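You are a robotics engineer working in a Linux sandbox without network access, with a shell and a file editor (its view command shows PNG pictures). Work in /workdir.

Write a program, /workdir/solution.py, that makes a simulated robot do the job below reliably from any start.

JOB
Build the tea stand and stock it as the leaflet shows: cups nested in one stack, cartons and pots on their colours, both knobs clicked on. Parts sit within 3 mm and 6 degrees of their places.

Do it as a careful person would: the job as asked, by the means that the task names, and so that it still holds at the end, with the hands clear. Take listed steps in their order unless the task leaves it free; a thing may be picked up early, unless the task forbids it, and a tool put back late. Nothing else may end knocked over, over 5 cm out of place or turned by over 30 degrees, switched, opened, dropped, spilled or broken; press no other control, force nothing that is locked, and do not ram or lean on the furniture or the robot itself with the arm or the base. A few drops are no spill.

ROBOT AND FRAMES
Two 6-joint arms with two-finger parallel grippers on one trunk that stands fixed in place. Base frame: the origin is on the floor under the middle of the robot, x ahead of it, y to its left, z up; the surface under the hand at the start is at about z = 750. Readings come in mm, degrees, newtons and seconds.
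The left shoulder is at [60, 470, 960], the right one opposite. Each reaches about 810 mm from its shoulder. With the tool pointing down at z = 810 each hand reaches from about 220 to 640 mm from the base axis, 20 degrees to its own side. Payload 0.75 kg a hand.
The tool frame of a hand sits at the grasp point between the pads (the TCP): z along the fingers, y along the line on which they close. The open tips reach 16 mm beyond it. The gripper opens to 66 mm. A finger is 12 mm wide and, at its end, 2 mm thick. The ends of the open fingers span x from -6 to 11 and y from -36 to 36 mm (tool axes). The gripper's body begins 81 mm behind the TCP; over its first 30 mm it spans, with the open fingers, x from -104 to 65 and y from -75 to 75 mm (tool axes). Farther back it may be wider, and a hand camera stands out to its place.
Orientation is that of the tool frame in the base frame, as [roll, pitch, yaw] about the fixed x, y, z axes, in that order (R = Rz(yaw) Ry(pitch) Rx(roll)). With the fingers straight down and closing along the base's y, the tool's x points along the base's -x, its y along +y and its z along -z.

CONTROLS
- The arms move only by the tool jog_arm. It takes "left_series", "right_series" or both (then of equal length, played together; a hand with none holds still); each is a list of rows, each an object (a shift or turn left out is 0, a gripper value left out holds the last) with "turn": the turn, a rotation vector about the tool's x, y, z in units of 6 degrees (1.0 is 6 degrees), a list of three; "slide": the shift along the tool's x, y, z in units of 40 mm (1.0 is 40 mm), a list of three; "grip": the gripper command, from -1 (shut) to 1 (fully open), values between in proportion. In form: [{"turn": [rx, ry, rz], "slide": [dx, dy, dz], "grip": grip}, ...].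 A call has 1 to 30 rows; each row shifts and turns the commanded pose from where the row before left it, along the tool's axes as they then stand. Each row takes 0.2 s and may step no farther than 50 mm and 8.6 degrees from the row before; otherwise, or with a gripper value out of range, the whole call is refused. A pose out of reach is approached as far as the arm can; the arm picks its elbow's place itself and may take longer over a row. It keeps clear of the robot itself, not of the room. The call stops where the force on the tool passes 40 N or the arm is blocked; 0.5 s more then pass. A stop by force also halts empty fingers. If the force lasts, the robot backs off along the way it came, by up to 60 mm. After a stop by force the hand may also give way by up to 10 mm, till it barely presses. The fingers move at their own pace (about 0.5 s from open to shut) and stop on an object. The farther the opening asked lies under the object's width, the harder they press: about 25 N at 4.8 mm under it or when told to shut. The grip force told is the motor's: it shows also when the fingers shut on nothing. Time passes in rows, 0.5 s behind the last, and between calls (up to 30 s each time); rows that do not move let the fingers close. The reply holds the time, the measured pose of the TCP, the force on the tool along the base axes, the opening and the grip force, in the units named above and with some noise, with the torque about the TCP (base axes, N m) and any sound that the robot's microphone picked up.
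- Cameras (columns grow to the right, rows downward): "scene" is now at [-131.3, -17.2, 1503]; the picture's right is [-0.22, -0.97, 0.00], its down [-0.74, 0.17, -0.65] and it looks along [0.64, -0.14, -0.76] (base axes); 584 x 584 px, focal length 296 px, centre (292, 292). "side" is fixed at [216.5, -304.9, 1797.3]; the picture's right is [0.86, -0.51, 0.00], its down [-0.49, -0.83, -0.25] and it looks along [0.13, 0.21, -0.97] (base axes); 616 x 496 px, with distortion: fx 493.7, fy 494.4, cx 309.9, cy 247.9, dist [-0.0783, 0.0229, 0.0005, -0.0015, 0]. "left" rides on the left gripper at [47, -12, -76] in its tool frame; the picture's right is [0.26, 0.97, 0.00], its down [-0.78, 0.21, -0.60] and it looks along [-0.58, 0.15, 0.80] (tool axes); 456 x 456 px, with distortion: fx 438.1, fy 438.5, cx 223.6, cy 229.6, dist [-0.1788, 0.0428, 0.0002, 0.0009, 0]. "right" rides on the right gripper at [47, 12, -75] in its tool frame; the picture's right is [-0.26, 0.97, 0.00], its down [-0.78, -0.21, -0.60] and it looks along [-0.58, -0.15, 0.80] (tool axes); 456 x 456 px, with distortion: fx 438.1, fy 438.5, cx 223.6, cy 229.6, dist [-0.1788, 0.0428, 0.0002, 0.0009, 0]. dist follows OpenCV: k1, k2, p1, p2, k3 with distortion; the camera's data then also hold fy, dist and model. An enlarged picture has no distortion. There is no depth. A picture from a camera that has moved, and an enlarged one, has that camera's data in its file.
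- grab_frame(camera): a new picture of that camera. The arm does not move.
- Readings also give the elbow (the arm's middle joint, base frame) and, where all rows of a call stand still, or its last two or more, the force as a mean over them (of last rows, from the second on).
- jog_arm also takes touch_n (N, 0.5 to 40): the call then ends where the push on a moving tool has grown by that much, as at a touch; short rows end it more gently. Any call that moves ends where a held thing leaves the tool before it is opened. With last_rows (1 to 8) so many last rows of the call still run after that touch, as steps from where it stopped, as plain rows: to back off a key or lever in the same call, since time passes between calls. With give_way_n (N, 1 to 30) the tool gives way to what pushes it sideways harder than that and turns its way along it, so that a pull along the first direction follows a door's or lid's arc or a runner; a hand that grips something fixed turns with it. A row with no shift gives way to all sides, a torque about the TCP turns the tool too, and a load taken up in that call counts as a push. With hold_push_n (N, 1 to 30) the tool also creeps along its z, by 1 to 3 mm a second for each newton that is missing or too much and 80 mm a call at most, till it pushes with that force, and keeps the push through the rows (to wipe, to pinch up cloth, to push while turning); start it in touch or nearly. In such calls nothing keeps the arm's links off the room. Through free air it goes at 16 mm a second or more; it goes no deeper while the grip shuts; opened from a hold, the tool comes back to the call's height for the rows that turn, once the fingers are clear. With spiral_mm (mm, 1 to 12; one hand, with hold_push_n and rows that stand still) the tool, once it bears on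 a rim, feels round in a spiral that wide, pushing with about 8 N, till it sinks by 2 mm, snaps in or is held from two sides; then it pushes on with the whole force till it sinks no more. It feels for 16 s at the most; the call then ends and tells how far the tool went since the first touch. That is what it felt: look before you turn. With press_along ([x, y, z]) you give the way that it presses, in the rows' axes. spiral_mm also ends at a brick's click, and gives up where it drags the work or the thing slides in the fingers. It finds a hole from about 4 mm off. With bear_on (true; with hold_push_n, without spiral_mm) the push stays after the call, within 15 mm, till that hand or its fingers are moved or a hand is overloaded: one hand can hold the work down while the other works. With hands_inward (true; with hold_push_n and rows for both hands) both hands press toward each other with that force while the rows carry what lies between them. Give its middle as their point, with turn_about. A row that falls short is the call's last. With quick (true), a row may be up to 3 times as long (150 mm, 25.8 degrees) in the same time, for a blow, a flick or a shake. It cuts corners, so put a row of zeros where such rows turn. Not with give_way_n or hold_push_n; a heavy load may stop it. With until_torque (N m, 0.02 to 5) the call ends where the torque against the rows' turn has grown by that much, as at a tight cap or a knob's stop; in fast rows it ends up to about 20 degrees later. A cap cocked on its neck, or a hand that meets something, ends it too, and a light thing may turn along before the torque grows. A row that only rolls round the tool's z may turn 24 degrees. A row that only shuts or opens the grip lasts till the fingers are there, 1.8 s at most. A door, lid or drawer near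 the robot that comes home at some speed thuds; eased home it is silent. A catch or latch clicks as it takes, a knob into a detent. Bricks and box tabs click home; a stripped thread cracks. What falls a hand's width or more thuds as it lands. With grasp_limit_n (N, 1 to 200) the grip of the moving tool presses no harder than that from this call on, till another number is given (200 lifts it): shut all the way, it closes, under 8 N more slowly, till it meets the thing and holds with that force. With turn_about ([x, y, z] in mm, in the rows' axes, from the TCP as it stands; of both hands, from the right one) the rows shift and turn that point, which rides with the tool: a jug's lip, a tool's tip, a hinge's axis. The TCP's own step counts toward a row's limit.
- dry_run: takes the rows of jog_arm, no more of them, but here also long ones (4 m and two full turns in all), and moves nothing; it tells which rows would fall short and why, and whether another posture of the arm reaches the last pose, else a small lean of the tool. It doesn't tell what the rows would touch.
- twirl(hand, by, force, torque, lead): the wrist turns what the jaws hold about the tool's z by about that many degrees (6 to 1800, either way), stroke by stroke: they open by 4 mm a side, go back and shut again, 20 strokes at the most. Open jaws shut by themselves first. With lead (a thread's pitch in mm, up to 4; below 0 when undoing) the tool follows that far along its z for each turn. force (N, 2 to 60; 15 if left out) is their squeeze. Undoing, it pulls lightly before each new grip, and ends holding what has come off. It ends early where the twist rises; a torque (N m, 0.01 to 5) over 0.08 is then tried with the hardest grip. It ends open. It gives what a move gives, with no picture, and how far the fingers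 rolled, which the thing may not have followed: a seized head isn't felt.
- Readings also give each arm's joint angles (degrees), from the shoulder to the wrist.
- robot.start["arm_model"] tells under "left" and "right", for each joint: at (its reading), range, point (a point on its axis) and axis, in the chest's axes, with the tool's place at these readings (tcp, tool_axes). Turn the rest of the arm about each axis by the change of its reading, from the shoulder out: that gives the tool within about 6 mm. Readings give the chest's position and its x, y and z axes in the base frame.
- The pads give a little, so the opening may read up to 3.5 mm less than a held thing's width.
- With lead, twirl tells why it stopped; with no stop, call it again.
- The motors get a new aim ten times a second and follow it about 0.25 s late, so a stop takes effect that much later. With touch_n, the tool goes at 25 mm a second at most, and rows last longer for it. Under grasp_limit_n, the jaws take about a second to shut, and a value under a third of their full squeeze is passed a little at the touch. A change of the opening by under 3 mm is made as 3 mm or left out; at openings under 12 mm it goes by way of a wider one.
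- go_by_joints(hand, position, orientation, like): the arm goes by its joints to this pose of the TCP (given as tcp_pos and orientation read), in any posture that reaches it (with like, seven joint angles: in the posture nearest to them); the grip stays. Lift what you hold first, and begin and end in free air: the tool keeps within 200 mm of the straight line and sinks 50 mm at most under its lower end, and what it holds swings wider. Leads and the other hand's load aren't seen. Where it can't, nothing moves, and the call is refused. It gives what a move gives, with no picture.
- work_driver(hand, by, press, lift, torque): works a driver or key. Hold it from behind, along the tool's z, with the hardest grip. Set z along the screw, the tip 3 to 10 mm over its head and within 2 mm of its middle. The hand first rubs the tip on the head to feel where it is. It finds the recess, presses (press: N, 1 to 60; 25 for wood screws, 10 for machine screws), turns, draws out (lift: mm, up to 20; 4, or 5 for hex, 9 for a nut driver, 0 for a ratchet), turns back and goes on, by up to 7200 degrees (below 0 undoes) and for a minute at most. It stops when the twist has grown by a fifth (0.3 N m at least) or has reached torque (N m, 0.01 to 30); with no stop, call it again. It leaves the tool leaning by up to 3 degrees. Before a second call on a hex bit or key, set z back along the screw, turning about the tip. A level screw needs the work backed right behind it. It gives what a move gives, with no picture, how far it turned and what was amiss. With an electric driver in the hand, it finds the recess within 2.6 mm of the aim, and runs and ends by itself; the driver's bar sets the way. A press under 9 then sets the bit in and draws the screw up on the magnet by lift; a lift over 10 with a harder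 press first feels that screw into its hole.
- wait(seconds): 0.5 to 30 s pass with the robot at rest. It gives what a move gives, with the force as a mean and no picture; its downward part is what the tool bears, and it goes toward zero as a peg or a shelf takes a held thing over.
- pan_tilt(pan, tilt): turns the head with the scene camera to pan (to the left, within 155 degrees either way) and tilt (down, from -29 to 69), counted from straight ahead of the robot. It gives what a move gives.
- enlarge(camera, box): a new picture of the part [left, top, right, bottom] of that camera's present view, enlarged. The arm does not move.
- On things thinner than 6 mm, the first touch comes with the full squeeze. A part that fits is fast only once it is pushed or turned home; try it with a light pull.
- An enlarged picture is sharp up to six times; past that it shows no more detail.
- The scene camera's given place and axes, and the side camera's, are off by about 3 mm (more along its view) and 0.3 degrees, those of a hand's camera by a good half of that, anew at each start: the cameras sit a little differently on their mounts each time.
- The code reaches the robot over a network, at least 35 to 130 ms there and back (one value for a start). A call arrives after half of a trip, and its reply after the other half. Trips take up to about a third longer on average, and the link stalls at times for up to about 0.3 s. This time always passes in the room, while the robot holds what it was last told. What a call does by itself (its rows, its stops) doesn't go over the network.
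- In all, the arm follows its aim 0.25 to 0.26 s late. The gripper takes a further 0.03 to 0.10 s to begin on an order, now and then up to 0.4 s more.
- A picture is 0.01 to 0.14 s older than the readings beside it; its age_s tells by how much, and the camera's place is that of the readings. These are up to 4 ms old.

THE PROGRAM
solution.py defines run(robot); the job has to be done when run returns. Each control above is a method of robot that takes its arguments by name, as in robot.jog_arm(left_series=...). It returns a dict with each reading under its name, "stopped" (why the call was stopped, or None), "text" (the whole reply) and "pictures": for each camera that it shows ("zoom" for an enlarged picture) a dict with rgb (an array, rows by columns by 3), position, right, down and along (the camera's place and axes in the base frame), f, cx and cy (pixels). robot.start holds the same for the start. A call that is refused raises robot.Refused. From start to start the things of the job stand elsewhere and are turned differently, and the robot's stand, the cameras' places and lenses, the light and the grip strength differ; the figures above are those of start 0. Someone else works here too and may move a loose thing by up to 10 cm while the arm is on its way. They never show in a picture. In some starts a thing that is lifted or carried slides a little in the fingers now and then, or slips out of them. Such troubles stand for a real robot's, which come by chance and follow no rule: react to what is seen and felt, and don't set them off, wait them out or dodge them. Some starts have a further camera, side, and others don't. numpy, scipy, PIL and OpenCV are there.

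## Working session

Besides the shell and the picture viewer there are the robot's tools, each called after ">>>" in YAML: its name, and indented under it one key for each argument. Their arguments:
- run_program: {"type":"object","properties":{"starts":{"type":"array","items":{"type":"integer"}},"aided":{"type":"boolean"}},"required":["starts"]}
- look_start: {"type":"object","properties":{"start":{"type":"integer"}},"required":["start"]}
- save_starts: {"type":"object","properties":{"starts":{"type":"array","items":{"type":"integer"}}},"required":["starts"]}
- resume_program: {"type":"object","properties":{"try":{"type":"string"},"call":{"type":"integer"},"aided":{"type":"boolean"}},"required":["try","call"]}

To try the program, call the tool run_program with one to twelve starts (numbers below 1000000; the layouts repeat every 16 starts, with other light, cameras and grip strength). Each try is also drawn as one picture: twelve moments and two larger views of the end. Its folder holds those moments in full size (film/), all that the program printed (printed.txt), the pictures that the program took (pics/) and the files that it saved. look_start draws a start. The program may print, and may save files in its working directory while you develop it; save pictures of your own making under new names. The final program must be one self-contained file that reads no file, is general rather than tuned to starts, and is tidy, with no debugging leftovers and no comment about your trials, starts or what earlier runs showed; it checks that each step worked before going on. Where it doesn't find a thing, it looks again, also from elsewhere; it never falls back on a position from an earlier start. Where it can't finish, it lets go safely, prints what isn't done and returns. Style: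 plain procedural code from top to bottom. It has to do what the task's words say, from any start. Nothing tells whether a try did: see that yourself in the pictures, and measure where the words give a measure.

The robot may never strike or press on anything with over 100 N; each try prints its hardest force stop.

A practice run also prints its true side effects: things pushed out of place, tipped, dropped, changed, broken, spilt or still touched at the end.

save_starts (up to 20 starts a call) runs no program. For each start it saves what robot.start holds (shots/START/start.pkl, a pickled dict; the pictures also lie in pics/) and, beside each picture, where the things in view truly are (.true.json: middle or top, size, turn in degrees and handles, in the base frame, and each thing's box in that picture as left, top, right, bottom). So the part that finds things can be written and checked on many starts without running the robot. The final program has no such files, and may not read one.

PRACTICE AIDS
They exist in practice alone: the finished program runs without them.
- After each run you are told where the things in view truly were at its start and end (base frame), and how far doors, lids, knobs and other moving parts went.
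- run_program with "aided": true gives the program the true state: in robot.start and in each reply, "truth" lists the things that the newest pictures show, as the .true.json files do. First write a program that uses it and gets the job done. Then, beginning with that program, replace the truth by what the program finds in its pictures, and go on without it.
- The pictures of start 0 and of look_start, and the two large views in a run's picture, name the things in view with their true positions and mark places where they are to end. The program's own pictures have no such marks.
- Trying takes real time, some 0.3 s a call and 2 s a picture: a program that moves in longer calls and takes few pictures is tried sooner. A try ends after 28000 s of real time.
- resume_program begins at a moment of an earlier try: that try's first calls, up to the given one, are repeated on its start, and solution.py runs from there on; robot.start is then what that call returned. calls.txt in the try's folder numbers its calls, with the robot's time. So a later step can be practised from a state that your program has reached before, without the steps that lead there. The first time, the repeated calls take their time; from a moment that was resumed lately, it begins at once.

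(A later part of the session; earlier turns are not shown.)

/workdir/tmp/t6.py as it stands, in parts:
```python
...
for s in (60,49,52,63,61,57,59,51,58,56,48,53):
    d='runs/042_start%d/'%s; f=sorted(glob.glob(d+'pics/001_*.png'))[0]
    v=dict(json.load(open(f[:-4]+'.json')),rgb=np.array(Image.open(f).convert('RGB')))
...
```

```bash
cd /workdir; export OMP_NUM_THREADS=1 OPENBLAS_NUM_THREADS=1; sed -i "s/sorted(glob.glob(d+'pics\/001_\*.png'))\[0\]/sorted(glob.glob(d+'pics\/0[0-9][0-9]_scene.png'))[1]/" tmp/t6.py; python tmp/t6.py
```

```text
12 [ 40.6 196.1   0.7 416.5 298.8  26.9] 0.1 135.0 93.0 [61. 60. 54.]
1 [115.7 193.7   0.8 411.5 299.4  25.1] 0.2 137.0 92.0 [74. 79. 70.]
4 [-16.5 183.2  -3.3 418.5 299.6  28.4] 0.1 148.0 104.0 [79. 76. 67.]
15 [119.8 204.    4.4 420.  296.9  27.1] 0.5 136.0 95.0 [63. 61. 54.]
13 [ -4.7 181.9   3.8 420.1 298.7  28.4] 0.2 137.0 96.0 [84. 80. 69.]
9 [ 54.  202.7   9.6 424.4 297.   30.7] 1.0 142.0 94.0 [67. 68. 64.]
11 [-95.8 195.2  -9.9 419.3 298.6  29.2] 0.2 170.0 114.0 [88. 91. 80.]
3 [ 91.4 199.8   7.1 421.  300.2  30.1] 0.5 124.0 82.0 [56. 58. 53.]
10 [-101.1  165.7   -0.8  429.7  301.4   33.7] 0.2 148.0 97.0 [60. 61. 56.]
8 [ 54.7 199.6  -4.3 420.5 299.5  28.5] 0.1 138.0 96.0 [83. 77. 65.]
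0 [-25.7 211.4   1.7 422.  299.8  29.7] 0.3 128.0 85.0 [72. 73. 60.]
5 [ 75.8 190.    1.9 419.2 299.2  27.8] 0.3 161.0 116.0 [87. 81. 69.]
```

```bash
cd /workdir; . tmp/fn.sh; a=$(grep 'FILL 15' runs/042_start57/log.txt | sed 's/\[\([0-9]*\).*/\1/'); brief 042_start57 $a $((a+315)) 165 | grep -vE 'lower' | head -70
```

```text
[1439] look 154 s0.92 l0.90 r0.92 corr 0.7 
[1439] AFTER True [0.04 -0.32 -0.45 -0.1 0.27 -0.1 ]
[1439] CARRY True
[1439] SITS second panel True [0.04 -0.32 -0.45 -0.1 0.27 -0.1 ]
[1439] FILL 15 panel True
[1440] CHECKPOINT 16
[1440] PLAN rail rail left cost 2.7 at [20. 0. 11.] w24 along [-0.22 -0.13 -0.97]
[1445] look 155 r0.88 corr 0.2 
[1451] look 156 s0.43 r0.74 l0.00 corr 0.1 POOR [('rail', (0.47), 251), ('red carton', (0.15), 61)]
[1459] look 157 s0.00 r0.75 l0.00 corr 0.0 POOR [('rail', (0.48), 122), ('red carton', (0.1), 58)]
[1467] PICK rail False 42.0
[1467] CARRY False
[1467] PLAN rail rail left cost 3.0 at [20. 0. 11.] w24 along [0.23 0.12 -0.97]
[1475] look 158 s0.00 r0.73 l0.00 corr 0.0 POOR [('rail', (0.46), 127), ('red carton', (0.14), 59)]
[1483] look 159 s0.00 r0.76 l0.81 corr 0.4 POOR [('red carton', (0.12), 59)]
[1487] grasp off [0.3 0.8 -0.4] w 22.9
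[1492] look 160 s0.00 r0.74 l0.87 corr 0.1 slip [-0.1 -0. 0.3 0.1 0.3 0.2] 0.65[0, 51, 123] at POOR [('red carton', (0.0), 0)]
[1492] PICK rail True 22.9
[1499] look 161 s0.89 r0.81 l0.88 corr 0.9 slip [-0.2 -0. 0.2 0.1 0.1 0. ] 0.70[82, 64, 74] at [2.26 -2.92 53.62 -0.02 -0.12 0.8 ] POOR [('red carton', (0.41), 58)]
[1508] look 162 s0.87 r0.83 l0.86 corr 0.2 slip [-0. -0.1 0.1 0. -0.1 0. ] 0.66[68, 98, 32] at [0.29 0.77 31.59 -0.05 -0.15 0.09] POOR [('red carton', (0.34), 71)]
[1523] ENTER (0, 0) [0.52 -0.37 -2.36 -1.22 0.26 -0. ]
[1526] look 163 s0.74 r0.71 l0.87 corr 0.2 slip [1.5 -0.1 0.7 -0. 0.7 -0. ] 0.22[13, 44, 31] at [2.05 -0.73 -1.76 -1.2 0.96 -0.08] POOR [('rail', (0.22), 393), ('red
[1526] look 164 s0.87 r0.81 l0.88 corr 0.2 slip [0.1 -0. -0. -0. -0. 0. ] 0.73[137, 97, 38] at [-1.68 -0.74 0.7 -1.35 9.18 -0.06] POOR [('red carton', (0.26), 89)]
[1530] look 165 s0.88 r0.84 l0.85 corr 0.1 slip [-1.1 0.2 -0. 0.2 0.4 -0.3] 0.62[73, 28, 49] at [-2.93 0. 56.62 -1.81 9.78 -0.31] POOR [('red carton', (0.32), 69)]
[1548] ENTER (0, 0) [-0.72 -0.34 -0.65 -0.67 0.77 -0.12]
[1551] look 166 s0.74 r0.69 l0.79 corr 0.5 slip [1.3 -0.1 0.8 -0. -0.5 0.2] 0.22[15, 49, 28] at [0.95 0. 0.2 -0.51 0.19 0.03] POOR [('rail', (0.22), 419), ('red cart
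[1551] look 167 s0.88 r0.81 l0.89 corr 0.5 slip [-0.1 -0. 0.2 -0.1 0.1 -0. ] 0.77[143, 105, 53] at [-1.16 -0.06 1.82 -0.67 8.49 0.29] POOR [('red carton', (0.25), 91
[1558] look 168 s0.87 r0.87 l0.81 corr 0.7 slip [-0.4 0.1 0.1 0. 0.6 -0.3] 0.62[68, 26, 81] at [6.89 9.49 51.89 -0.09 8.55 -0.23] POOR [('red carton', (0.38), 66)]
[1562] ENTER (0, 0.9) [22.66 23.96 -5.72 5.25 -5.16 -0.45]
[1565] look 169 s0.72 r0.71 l0.00 corr 0.1 slip [-0.4 0.1 0.6 -0. 2.7 0.1] 0.19[36, 26, 0] at [22.38 24.15 -5.25 5.23 -2.42 -0.29] POOR [('rail', (0.19), 330), ('red
[1565] look 170 s0.83 r0.75 l0.00 corr 0.1 slip [0. -0.4 -0.1 -0.1 -0.4 0.4] 0.56[146, 45, 0] at [21.09 22.08 -12.46 3.85 -2.52 2.41] POOR [('red carton', (0.33), 39
[1569] look 171 s0.74 r0.72 l0.55 corr 1.8 slip [-0.1 -0.5 1.1 -0.6 0.1 0.7] 0.20[51, 21, 7] at [36.58 37. 50.56 2.53 -1.47 3.14] POOR [('rail', (0.2), 393), ('red c
[1569] look 172 s0.84 r0.76 l0.64 corr 2.0 slip [-0.5 0.6 2.3 -0.5 1.2 -1.4] 0.50[135, 33, 7] at [37.31 37.46 54.37 1.38 -0.85 0.79] POOR [('rail', (0.5), 351), ('re
[1575] ENTER (0.9, -0.5) [15.09 14.11 -6.57 -0.94 0.37 -1.09]
[1578] look 173 s0.83 r0.76 l0.53 corr 1.0 slip [-0.1 1. -0.9 -0. -0.1 -0.5] 0.49[110, 85, 9] at [15.8 15.59 -7.4 -0.99 0.29 -1.48] POOR [('near wall', (0.48), 62), 
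[1583] look 174 s0.85 r0.76 l0.65 corr 0.9 slip [-0.5 -0.1 1.9 0.2 1.5 0.2] 0.48[128, 47, 8] at [26.8 28.4 29.53 -0. 0.7 -1.25] POOR [('rail', (0.48), 379), ('red ca
[1593] ENTER (-0.9, -0.5) [-0.84 -0.8 -6.04 -5.06 5.05 -0.67]
[1596] look 175 s0.87 r0.70 l0.69 corr 2.1 SLIDE [-0.5 -0.1 5.5 0.2 1.5 -0.2] 0.68[133, 95, 20] at [-0.4 0.1 1.47 -4.9 6.34 -0.81] POOR [('second panel', (0.43), 153
[1602] look 176 s0.80 r0.76 l0.74 corr 0.5 slip [-0.8 0.2 -0.2 0.1 -0.1 -0.4] 0.22[5, 2, 52] at [14.03 16.91 52.48 -4.38 6.06 -1.89] POOR [('rail', (0.22), 274), ('r
[1602] look 177 s0.84 r0.81 l0.77 corr 0.5 slip [-0. -0.1 0.3 -0.4 -0. -0. ] 0.47[51, 28, 50] at [18.18 18.46 47.38 -3.29 6.01 -2.35] POOR [('rail', (0.47), 272), ('
[1606] ENTER (0, -1.7) [23.33 21.7 -0.63 -0.27 0.08 -0.27]
[1609] look 178 s0.77 r0.77 l0.56 corr 0.8 slip [-0.8 -0.1 -1.7 0.3 0.3 0.6] 0.44[73, 91, 24] at [23.23 22.02 -2.14 0.01 0.35 0.42] POOR [('rail', (0.44), 423), ('re
[1614] look 179 s0.86 r0.76 l0.00 corr 0.0 slip [-0.5 0.1 0.2 0. 0.4 -0. ] 0.66[138, 53, 0] at [30.48 31.57 33.58 0.5 0.31 -0.02] POOR [('red carton', (0.31), 51), (
[1627] ENTER (1.5, 0.9) [1.87 1.62 -2.96 -4.72 5.16 0.1 ]
[1630] look 180 s0.82 r0.68 l0.00 corr 0.3 slip [-0.5 0.5 -0.8 0. 1.4 -0.2] 0.48[101, 66, 0] at [1.24 2.62 -3.96 -4.68 6.54 -0.21] POOR [('second panel', (0.49), 147
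[1630] look 181 s0.85 r0.67 l0.00 corr 0.0 slip [-0.3 0.3 0.1 0.1 0.5 -0.2] 0.55[125, 63, 0] at [0.36 3.12 -3.5 -4.83 7.06 -0.71] POOR [('second panel', (0.48), 149)
[1635] look 182 s0.80 r0.78 l0.83 corr 1.8 slip [-0.2 -0.5 1. -0.2 0.1 0.4] 0.30[25, 10, 44] at [18.23 21.95 51.41 -4.52 6.94 -0.84] POOR [('rail', (0.3), 265), ('re
[1635] look 183 s0.87 r0.81 l0.83 corr 1.8 slip [-0.3 -0.4 1. 0.4 0. 0. ] 0.56[72, 28, 47] at [17.65 21.29 53.85 -4.58 6.03 -1.12] POOR [('red carton', (0.29), 55), 
[1640] ENTER (-1.5, 0.9) [21.7 20.05 -10.22 -0.62 0.16 -0.95]
[1643] look 184 s0.86 r0.71 l0.57 corr 0.5 SLIDE [-1.8 0.6 0.5 0.8 3.6 -0.2] 0.60[147, 59, 39] at [20.3 20.96 -9.68 0.14 3.73 -1.11] POOR [('near wall', (0.18), 57),
[1650] look 185 s0.84 r0.82 l0.89 corr 1.1 slip [-1.2 -0.4 1.5 0.1 1.4 0.4] 0.62[96, 13, 46] at [36.92 39.06 56.93 0.89 4.96 -0.76] POOR [('red carton', (0.35), 48),
[1650] SEAT False
[1653] look 186 s0.84 r0.88 l0.91 corr 0.1 slip [-0.2 -0.2 0.4 -0.3 -0.1 0. ] 0.61[104, 16, 47] at [35.95 38.31 57.31 0.59 4.85 -1.02] POOR [('black pot', (0.44), 18
[1655] SOUND ['heard: thud'] []
[1658] SEAT False
[1658] release [-2.38 3.87 34.16 0.69 0.54 -0.34]
[1661] CARRY False
[1663] look 187 s0.92 r0.88 corr 0.1 POOR [('red carton', (0.38), 32)]
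[1666] look 188 l0.93 corr 0.6 
[1669] look 189 l0.94 corr 0.3 
[1671] look 190 l0.95 corr 0.4 
[1674] look 191 l0.93 corr 0.1 
[1676] look 192 r0.85 corr 0.1 POOR [('red carton', (0.1), 31)]
[1679] look 193 r0.90 corr 0.2 POOR [('red carton', (0.33), 27)]
[1682] look 194 r0.90 corr 0.3 POOR [('red carton', (0.0), 0)]
[1685] look 195 r0.94 corr 0.1 
[1688] look 196 s0.92 s0.92 s0.95 
[1688] SEARCH missing []
[1688] PLAN rail rail left cost 2.6 at [-40. 0. 10.] w24 along [-0.19 -0.18 -0.97]
[1693] look 197 s0.83 r0.00 l0.00 corr 0.0 
```

```bash
cd /workdir; ls src; wc -l src/*.py; cat src/00_head.py src/10_geometry.py src/20_parts.py
```

```text
00_head.py
10_geometry.py
20_parts.py
30_vision.py
40_arm.py
45_path.py
50_look.py
60_plan.py
70_handle.py
80_job.py
base0.py
e1.py
e10.py
e11.py
e12.py
e13.py
e14.py
e15.py
e16.py
e17.py
e18.py
e19.py
e2.py
e20.py
e21.py
e3.py
e4.py
e5.py
e6.py
e7.py
e8.py
e9.py
wrap.py
    39 src/00_head.py
   217 src/10_geometry.py
   116 src/20_parts.py
   316 src/30_vision.py
   150 src/40_arm.py
   131 src/45_path.py
   304 src/50_look.py
   156 src/60_plan.py
   304 src/70_handle.py
   254 src/80_job.py
    58 src/base0.py
    40 src/e1.py
    17 src/e10.py
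    20 src/e11.py
    39 src/e12.py
    19 src/e13.py
    33 src/e14.py
    14 src/e15.py
    23 src/e16.py
    15 src/e17.py
    23 src/e18.py
    13 src/e19.py
    47 src/e2.py
    59 src/e20.py
    63 src/e21.py
    29 src/e3.py
    15 src/e4.py
    37 src/e5.py
    21 src/e6.py
    31 src/e7.py
    23 src/e8.py
    24 src/e9.py
   118 src/wrap.py
  2768 total
"""Builds the tea stand of the leaflet and stocks it."""
import itertools

import cv2
import numpy as np
from numpy.linalg import norm
from scipy.spatial import ConvexHull

EDGE_STEP = 1.5          # mm between the points that stand for an edge
ROUND_EDGE = 500         # edges numbered from here on are outlines of round faces
DARK = 6.0               # added to pixel values before their logarithm is taken
SHADE = 0.65             # the share of a change in brightness that is put down to light and shade
SEEN = 0.3               # the share of its edges by which a thing counts as seen
CELL = 4                 # pixels along the side of a cell in the search for things
UP = np.array([0.0, 0.0, 1.0])
SAG = 3.0                # mm that the tool hangs below its aim
TOOL_PLAY = np.array([0.35, 0.35, 0.35, 0.1, 0.1, 0.1])       # what the arm's model leaves unexplained
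LOW_JOINTS = np.array([-160, -85, 19, -165, 14, -166])
HIGH_JOINTS = np.array([160, 78, 150, 165, 120, 166])
RELIEF_CORNER, RELIEF_PITCH, RELIEF_CELLS = np.array([100.0, -800.0]), 1.5, (600, 1068)
MARGINS = np.array([1.5, 4.5, 9.0, 18.0])
SAFE_HEIGHT = 25.0       # mm that the hand and its load keep above all things on their way
PAD = np.array([2.5, 0.0, 8.0])                        # the middle of the pads' ends, in the tool's axes
HOVER = 26.0             # mm above the first touch from which the hand comes down
SLACK_UP, SLACK_DOWN = -8.0, 4.5       # mm that the tool stays above its aim after rising and after sinking
DRAG = 3.4               # N that friction adds to the upward force on a sinking tool, till that is measured
FRICTION = np.array([0, 1.0, 0.85, 0, 0.25, 0])       # degrees that a joint's aim turns back before the joint follows
AGILITY = np.array([0.002, 0.1, 0.002, 1, 1, 1])      # how readily each joint takes on a fine correction
PECKS = ((0, 0), (0, 0), (0, 0.9), (0.9, -0.5), (-0.9, -0.5), (0, -1.7), (1.5, 0.9), (-1.5, 0.9))       # mm aside, try by try
STIFFNESS = np.array([80, 80, 80, 10, 10, 10])       # N m for each radian by which a joint is off its aim
EDGE_PLAY = {"black": 0.5, "white": 0.2, "cup": 0.25, "knob": 0.2, "green": 0.2, "red": 0.2, "yellow": 0.2}     # mm; else 0.1
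SURVEY_LOOKS = (((250, -120, 400), (80, 0, 20)), ((100, -260, 350), (40, -70, 20)), ((330, -60, 420), (260, -30, 0)))

STATE = {"covariance": np.zeros((0, 0)), "snaps": 0}     # also the robot, its last reply and the scene camera
FRAMES = []                                  # every pose that is estimated
ARMS = {}
THINGS = {}


# ---------------------------------------------------------------- poses (4 x 4 matrices; mm and degrees)

def pose(position=(0, 0, 0), rotation=None):
    T = np.eye(4)
    T[:3, 3] = position
    if rotation is not None:
        T[:3, :3] = rotation
    return T


def turn(vector):
    """Rotation matrix of a rotation vector."""
    return cv2.Rodrigues(np.radians(np.asarray(vector, float)))[0]


def turn_vector(R):
    sine = np.array([R[2, 1] - R[1, 2], R[0, 2] - R[2, 0], R[1, 0] - R[0, 1]]) / 2
    size, cosine = norm(sine), (np.trace(R) - 1) / 2
    if size < 1e-4:
        return np.degrees(sine if cosine > 0 else cv2.Rodrigues(np.ascontiguousarray(R))[0].ravel())
    return np.degrees(sine / size * np.arctan2(size, cosine))


def step(change):
    """Pose of six numbers: a shift and a rotation vector."""
    return pose(change[:3], turn(change[3:]))


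def difference(A, B):
    """The six numbers that lead from pose A to pose B, in A's axes."""
    D = inverse(A) @ B
    return np.r_[D[:3, 3], turn_vector(D[:3, :3])]


def inverse(T):
    return pose(-T[:3, :3].T @ T[:3, 3], T[:3, :3].T)


def apply(T, points):
    return np.asarray(points, float) @ T[:3, :3].T + T[:3, 3]


def flat(x, y, z, yaw=0.0):
    return pose((x, y, z), turn((0, 0, yaw)))


def shifted(T, by):
    return pose(T[:3, 3] + by, T[:3, :3])


def unit(v):
    v = np.asarray(v, float)
    return v / np.maximum(norm(v, axis=-1, keepdims=True), 1e-12)


def yaw_of(T):
    return np.degrees(np.arctan2(T[1, 0], T[0, 0]))


def tilt_of(T):
    return np.degrees(np.arccos(np.clip(T[2, 2], -1, 1)))


def nearest_rotation(axes):
    u, _, v = np.linalg.svd(np.array(axes, float).T)
    return u @ v


def tool_pose(position, along, x_toward):
    z = unit(along)
    x = unit(np.asarray(x_toward, float) - z * np.dot(x_toward, z))
    return pose(position, np.c_[x, np.cross(z, x), z])


# ---------------------------------------------------------------- convex solids, from which all shapes are made

def hull(corners, colour=None, lines=(), holes=()):
    """A convex solid. One without a colour only hides what is behind it."""
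    corners = np.asarray(corners, float)
    planes = np.unique(np.round(ConvexHull(corners).equations, 5), axis=0)
    return dict(normals=planes[:, :3], offsets=-planes[:, 3], cone=None, corners=corners,
                colour=colour, shading=0.38, lines=list(lines), rings=[], holes=list(holes))


def prism(outline, y0, y1, colour=None, holes=()):
    """A convex outline in x and z, drawn out along y."""
    front, back = ([(x, y, z) for x, z in outline] for y in (y0, y1))
    lines = list(zip(front, back)) + [(side[i - 1], side[i]) for side in (front, back) for i in range(len(side))]
    return hull(front + back, colour, lines, holes)


def block(x, y, z, colour=None, holes=()):
    return prism([(x[0], z[0]), (x[1], z[0]), (x[1], z[1]), (x[0], z[1])], y[0], y[1], colour, holes)


def drum(x, y, z, radii, colour=None, holes=(), shading=0.38):
    """An upright cylinder or cone, with one radius for each of its two heights."""
    slope = (radii[1] - radii[0]) / (z[1] - z[0])
    corners = [(x + r * np.cos(a), y + r * np.sin(a), h) for r, h in zip(radii, z) for a in np.arange(12) * np.pi / 6]
    return dict(normals=np.array([[0, 0, -1.0], [0, 0, 1.0]]), offsets=np.array([-z[0], z[1]], float),
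                cone=(x, y, radii[0] - slope * z[0], slope), corners=np.array(corners), colour=colour, shading=shading,
                lines=[], rings=[(x, y, h, r) for h, r in zip(z, radii)], holes=list(holes))


def shape(solids):
    """Several solids as one body, with points along all their edges."""
    points, tangents, edges = [np.zeros((0, 3))], [np.zeros((0, 3))], [np.zeros(0, int)]
    for piece in [p for s in solids for p in [s] + s["holes"] if p["colour"] is not None]:
        for a, b in piece["lines"]:
            span = np.subtract(b, a)
            count = int(norm(span) / EDGE_STEP)
            if count > 1:
                points.append(a + np.outer((np.arange(count) + 0.5) / count, span))
                tangents.append(np.tile(unit(span), (count, 1)))
                edges.append(np.full(count, len(edges)))
        for x, y, z, r in piece["rings"]:
            a = np.linspace(0, 2 * np.pi, 4 * int(np.pi * r / EDGE_STEP / 2), endpoint=False)
            points.append(np.c_[x + r * np.cos(a), y + r * np.sin(a), z + 0 * a])
            tangents.append(np.c_[-np.sin(a), np.cos(a), 0 * a])
            edges.append(np.full(len(a), len(edges)))
    corners = np.vstack([s["corners"] for s in solids])
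    low, high = corners.min(0), corners.max(0)
    return dict(solids=solids, points=np.vstack(points), tangents=np.vstack(tangents), edges=np.concatenate(edges),
                corners=corners, low=low, high=high, middle=(low + high) / 2, radius=norm(high - low) / 2 + 2)


def crossing(solid, origin, rays):
    """Where rays enter and leave a convex solid, and by which faces (-1: the round one)."""
    rate = solid["normals"] @ rays.T
    rate[rate == 0] = 1e-12
    t = (solid["offsets"] - solid["normals"] @ origin)[:, None] / rate
    entering, leaving = np.where(rate < 0, t, -np.inf), np.where(rate > 0, t, np.inf)
    face_in, face_out = entering.argmax(0), leaving.argmin(0)
    t_in, t_out = entering.max(0), leaving.min(0)
    if solid["cone"]:
        x, y, radius, slope = solid["cone"]
        start = np.array([origin[0] - x, origin[1] - y, radius + slope * origin[2]])
        way, sign = rays * (1, 1, slope), np.array([1, 1, -1])
        a, b, c = way ** 2 @ sign + 1e-12, way @ (start * sign), start ** 2 @ sign
        root = np.sqrt(np.maximum(b * b - a * c, 0))
        first, second = (-b - root) / a, (-b + root) / a
        first = np.where((a < 0) & (way[:, 2] < 0), -np.inf, np.where(b * b < a * c, np.inf, first))
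        second = np.where((a < 0) & (way[:, 2] > 0), np.inf, second)
        face_in, face_out = np.where(first > t_in, -1, face_in), np.where(second < t_out, -1, face_out)
        t_in, t_out = np.maximum(t_in, first), np.minimum(t_out, second)
    return t_in, t_out, face_in, face_out


def face_normals(solid, faces, points):
    normals = solid["normals"][faces]
    if solid["cone"]:
        x, y, _, slope = solid["cone"]
        around = unit(np.c_[unit(points[:, :2] - (x, y)), np.full(len(points), -slope)])
        normals = np.where(faces[:, None] < 0, around, normals)
    return normals


def cast(bodies, origin, rays):
    """Distance, body and expected log colour that each unit ray meets. Bodies are (shape, pose) pairs."""
    depth, owner = np.full(len(rays), 1e5), np.full(len(rays), -1)
    colour = np.full((len(rays), 3), np.nan)
    for index, (body, T) in enumerate(bodies):
        centre = apply(T, body["middle"]) - origin
        near = np.flatnonzero(centre @ centre - (rays @ centre) ** 2 < body["radius"] ** 2)
        if not len(near):
            continue
        start, ways = (origin - T[:3, 3]) @ T[:3, :3], rays[near] @ T[:3, :3]
        for solid in body["solids"]:
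            t, t_out, face, _ = crossing(solid, start, ways)
            hit = np.flatnonzero((t < t_out) & (t > 0) & (t < depth[near]))
            if not len(hit):
                continue
            t, t_out, way = t[hit], t_out[hit], ways[hit]
            normal = face_normals(solid, face[hit], start + t[:, None] * way)
            paint = np.tile(np.array(solid["colour"] or (np.nan,) * 3, float), (len(hit), 1))
            for hole in solid["holes"]:
                h_in, h_out, _, h_face = crossing(hole, start, way)
                inside = np.flatnonzero((h_in < t + 0.02) & (t < h_out))
                if len(inside):
                    t[inside] = h_out[inside]
                    normal[inside] = -face_normals(hole, h_face[inside], start + t[inside, None] * way[inside])
                    paint[inside] = hole["colour"] or np.nan
            seen = (t < t_out - 0.02) & (t < depth[near[hit]])
            where = near[hit[seen]]
            depth[where], owner[where] = t[seen], index
            colour[where] = np.log(paint[seen] * (1 + solid["shading"] * (normal[seen] @ T[2, :3] - 1))[:, None] + DARK)
    return depth, owner, colour


def distance_to(body, T, points):
    """How far the points are from a body, at least; below zero inside. Holes count as filled."""
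    local = (points - T[:3, 3]) @ T[:3, :3]
    best = np.full(len(points), np.inf)
    for solid in body["solids"]:
        beyond = (solid["normals"] @ local.T - solid["offsets"][:, None]).max(0)
        if solid["cone"]:
            x, y, radius, slope = solid["cone"]
            beyond = np.maximum(beyond, np.hypot(local[:, 0] - x, local[:, 1] - y) - radius - slope * local[:, 2])
        best = np.minimum(best, beyond)
    return best



def skin(body, pitch=6.0):
    """Points all over the surface of a body, by which it is tested against others."""
    if "skin" not in body:
        points = []
        for solid in body["solids"]:
            for a, b, c in solid["corners"][ConvexHull(solid["corners"]).simplices]:
                count = int(max(norm(b - a), norm(c - a), norm(c - b)) / (0.6 * pitch)) + 1
                u, v = np.array(np.triu_indices(count + 1)) / count
                points.append(a + np.outer(u, b - a) + np.outer(1 - v, c - a))
        points = np.vstack(points)
        first = np.unique(np.round(points / pitch), axis=0, return_index=True)[1]
        body["skin"] = np.vstack([body["corners"], points[first]])
    return body["skin"]

# ---------------------------------------------------------------- the kit (origin at the foot, x along the long side)

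WALNUT, BIRCH, TEAL, OAK = (74, 51, 35), (106, 90, 58), (38, 59, 60), (101, 93, 69)
GROOVE, RECESS, CUP_BROWN, CUP_WHITE, FINGER_GREY = (32, 20, 12), (53, 37, 26), (54, 38, 23), (135, 135, 128), (17, 17, 18)
PAINT = {"green": (37, 82, 47), "red": (98, 38, 33), "yellow": (127, 105, 29), "white": (120, 122, 120), "black": (22, 25, 27)}
TRAY_Z, TABLE_Z = 755.0, 750.0
DECK, GROOVE_DEPTH, RECESS_DEPTH = 26.0, 8.0, 8.0
WALL_Y, DIVIDER_X, PANEL_X, CUP_X = 42.0, 45.0, 135.0, -90.0
CUP_PITCH, CUP_SINK = 12.8, 49.0       # how far a nested cup stands above the one below, and how deep it lies in it
CARTONS, POTS, PLATES = ("green", "red", "yellow"), ("white", "black"), ("divider", "panel")
POCKET_X = {"green": -27.0, "red": 0.0, "yellow": 27.0, "white": 69.6, "black": 110.6}


def base_shape():
    floor = DECK - RECESS_DEPTH
    holes = [block((-150.5, 150.5), (y - 3.25, y + 3.25), (DECK - GROOVE_DEPTH, DECK), GROOVE) for y in (-WALL_Y, WALL_Y)]
    holes.append(drum(CUP_X, 0, (floor, DECK), (24.75, 24.75), RECESS))
    marks = []
    for colour, x in POCKET_X.items():
        if colour in POTS:
            holes.append(drum(x, 0, (floor, DECK), (17.75, 17.75), RECESS))
        else:
            holes.append(block((x - 11.75, x + 11.75), (-28.75, 28.75), (floor, DECK), RECESS))
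        radius = 12 if colour in POTS else 9
        marks.append(drum(x, 0, (floor, floor + 0.3), (radius, radius), PAINT[colour]))
    return shape([block((-160, 160), (-60, 60), (12, DECK), WALNUT, holes), block((-158, 158), (-56, 56), (0, 12))] + marks)


def wall_shape():
    ends = [-150] + [x + side * 3.3 for x in (-PANEL_X, -DIVIDER_X, DIVIDER_X, PANEL_X) for side in (-1, 1)] + [150]
    teeth = [prism([(a, 36), (b, 36), (b, 54), (b - 2, 56), (a + 2, 56), (a, 54)], -3, 3, BIRCH)
             for a, b in zip(ends[::2], ends[1::2])]
    return shape([block((-150, 150), (-3, 3), (0, 36), BIRCH)] + teeth)


def cross_plate(half_outline, more=()):
    """A plate with two slots from below, which straddle the long walls."""
    outline = half_outline + [(-x, z) for x, z in half_outline[::-1]]
    ends = [-58, -WALL_Y - 3.3, -WALL_Y + 3.3, WALL_Y - 3.3, WALL_Y + 3.3, 58]
    legs = [prism([(a + 1.5, 0), (b - 1.5, 0), (b, 1.5), (b, 24.5), (a, 24.5), (a, 1.5)], -3, 3, BIRCH)
            for a, b in zip(ends[::2], ends[1::2])]
    return shape([prism([(-58, 24.5), (58, 24.5)] + outline, -3, 3, BIRCH)] + legs + list(more))


def tray_shape():
    """The tray with its holders, the table and the leaflet, seen from where the base lies when it is delivered."""
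    solids = [block((-368, 368), (-185, 125), (-5, 0), TEAL), block((-650, 650), (-215, 520), (-30, -5), OAK)]
    solids += [block((x - 8, x + 8), (y - 8.5, y + 8.5), (0, 10)) for x in (-110, 110) for y in (-93, -146)]
    solids += [block((x - 9.5, x + 9.5), (21, 81), (0, 12)) for x in (205, 245, 285, 325)]
    solids += [block((x - 4, x + 4), (88, 118), (0, 16)) for x in (-90, 90)]
    solids += [block((x - 4, x + 4), (-190, 130), (-5, 5)) for x in (-368, 368)]
    solids += [block((-372, 372), (y - 4, y + 4), (-5, 5)) for y in (-186, 126)]
    solids.append(hull([(x, y, z) for x in (-245, 195) for y, z in ((195, -5), (400, -5), (335, 265))]))
    for solid in solids:
        solid["lines"] = []
    return shape(solids)


SHAPES = {
    "base": base_shape(),
    "wall": wall_shape(),
    "tray": tray_shape(),
    "divider": cross_plate([(58, 60), (52, 66)]),
    "panel": cross_plate([(58, 60), (20, 131), (14, 135)], [drum(0, 0, (135, 157), (3, 3), WALNUT)]),
    "rail": shape([block((-155, 155), (-12, 12), (0, 10), WALNUT,
                         [drum(x, 0, (0, 10), (4, 4), GROOVE) for x in (-PANEL_X, PANEL_X)])]),
    "cup": shape([drum(0, 0, (0, 60), (22.5, 29.6), CUP_BROWN, [drum(0, 0, (4, 60), (22.5, 28.9))]),
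                  drum(0, 0, (60, 61.8), (30.7, 30.7), CUP_WHITE, [drum(0, 0, (60, 61.8), (28.9, 28.9))], shading=0)]),
    "knob": shape([drum(0, 0, (0, 15.5), (9.9, 9.9), PAINT["red"]), drum(0, 0, (15.5, 20), (9.9, 7), PAINT["red"], shading=0.75)]),
}
for name in CARTONS:
    SHAPES[name] = shape([block((-28, 28), (-11, 11), (0, 78), PAINT[name])])
for name in POTS:
    radius = 16.6 if name == "black" else 17       # the black one mirrors its surroundings along its outline
    SHAPES[name] = shape([drum(0, 0, (0, 70), (radius, radius), PAINT[name], [drum(0, 0, (3, 70), (15.3, 15.3))]),
                          drum(0, 0, (70, 100), (13.5, 16))])
for name, body in SHAPES.items():
    body["round"] = name in ("cup", "knob") + POTS
    body["height"] = 70 if name in POTS else body["high"][2]
    body["colours"] = [solid["colour"] for solid in body["solids"] if solid["colour"]]
SHAPES["black"]["colours"] += [(22, 33, 33), (62, 50, 32)]       # the tray mirrored in it, and its stirrers

# Each part by name, with its kind and, if it comes in a holder, its place on the tray.
PARTS = [("base", "base", None), ("near wall", "wall", flat(0, -145.7, 0)), ("far wall", "wall", flat(0, -92.8, 0)),
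         ("first divider", "divider", flat(205.5, 51.1, 0, 90)), ("second divider", "divider", flat(245.5, 51.1, 0, 90)),
         ("first panel", "panel", flat(285.5, 51.1, 0, 90)), ("second panel", "panel", flat(325.5, 51.1, 0, 90)),
         ("rail", "rail", flat(0, 103, 16))]
PARTS += [(colour + " carton", colour, None) for colour in CARTONS]
PARTS += [("cup %d" % number, "cup", None) for number in range(1, 6)]
PARTS += [(colour + " pot", colour, None) for colour in POTS]
PARTS += [("knob %d" % number, "knob", None) for number in (1, 2)]


def finger_shape(side):
    """A finger, from its inner face at the tip. Only the edges that the hand's camera sees are marked."""
    def section(z, x, y):
        return [(a, side * b, z) for a in x for b in y]

    tip, waist = section(15.27, (-1.67, 8.08), (0, 2.5)), section(-20.7, (-14.47, 15.42), (3.53, 17.68))
    lines = [(tip[0], waist[0]), (tip[3], waist[3]), (tip[0], tip[2])]
    return shape([hull(tip + waist, FINGER_GREY, lines),
                  hull(waist + section(-60, (-28, 29), (5, 30)) + section(-75, (-20, 20), (5, 28)))])


def palm_shape(side):
    """The gripper behind its fingers, with the cameras on it and the wrist."""
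    rail = [(x, y, z) for z in (-72, -103) for sx in (-1, 1) for sy in (-1, 1) for x, y in ((33 * sx, 45 * sy), (20 * sx, 76 * sy))]
    return shape([hull(rail), block((33, 68), sorted((-side * 2, -side * 22)), (-100, -74)),
                  block((-107, -33), (-26, 26), (-140, -92)), block((-33, 33), (-33, 33), (-225, -103))])


FINGER_SHAPES = [finger_shape(side) for side in (1, -1)]
FOREARM = shape([block((-25, 25), (-48, 48), (-70, 22)), block((-26, 26), (-30, 30), (-320, -70))])
UPPER_ARM = shape([block((-70, 35), (-55, 55), (-40, 330))])
```

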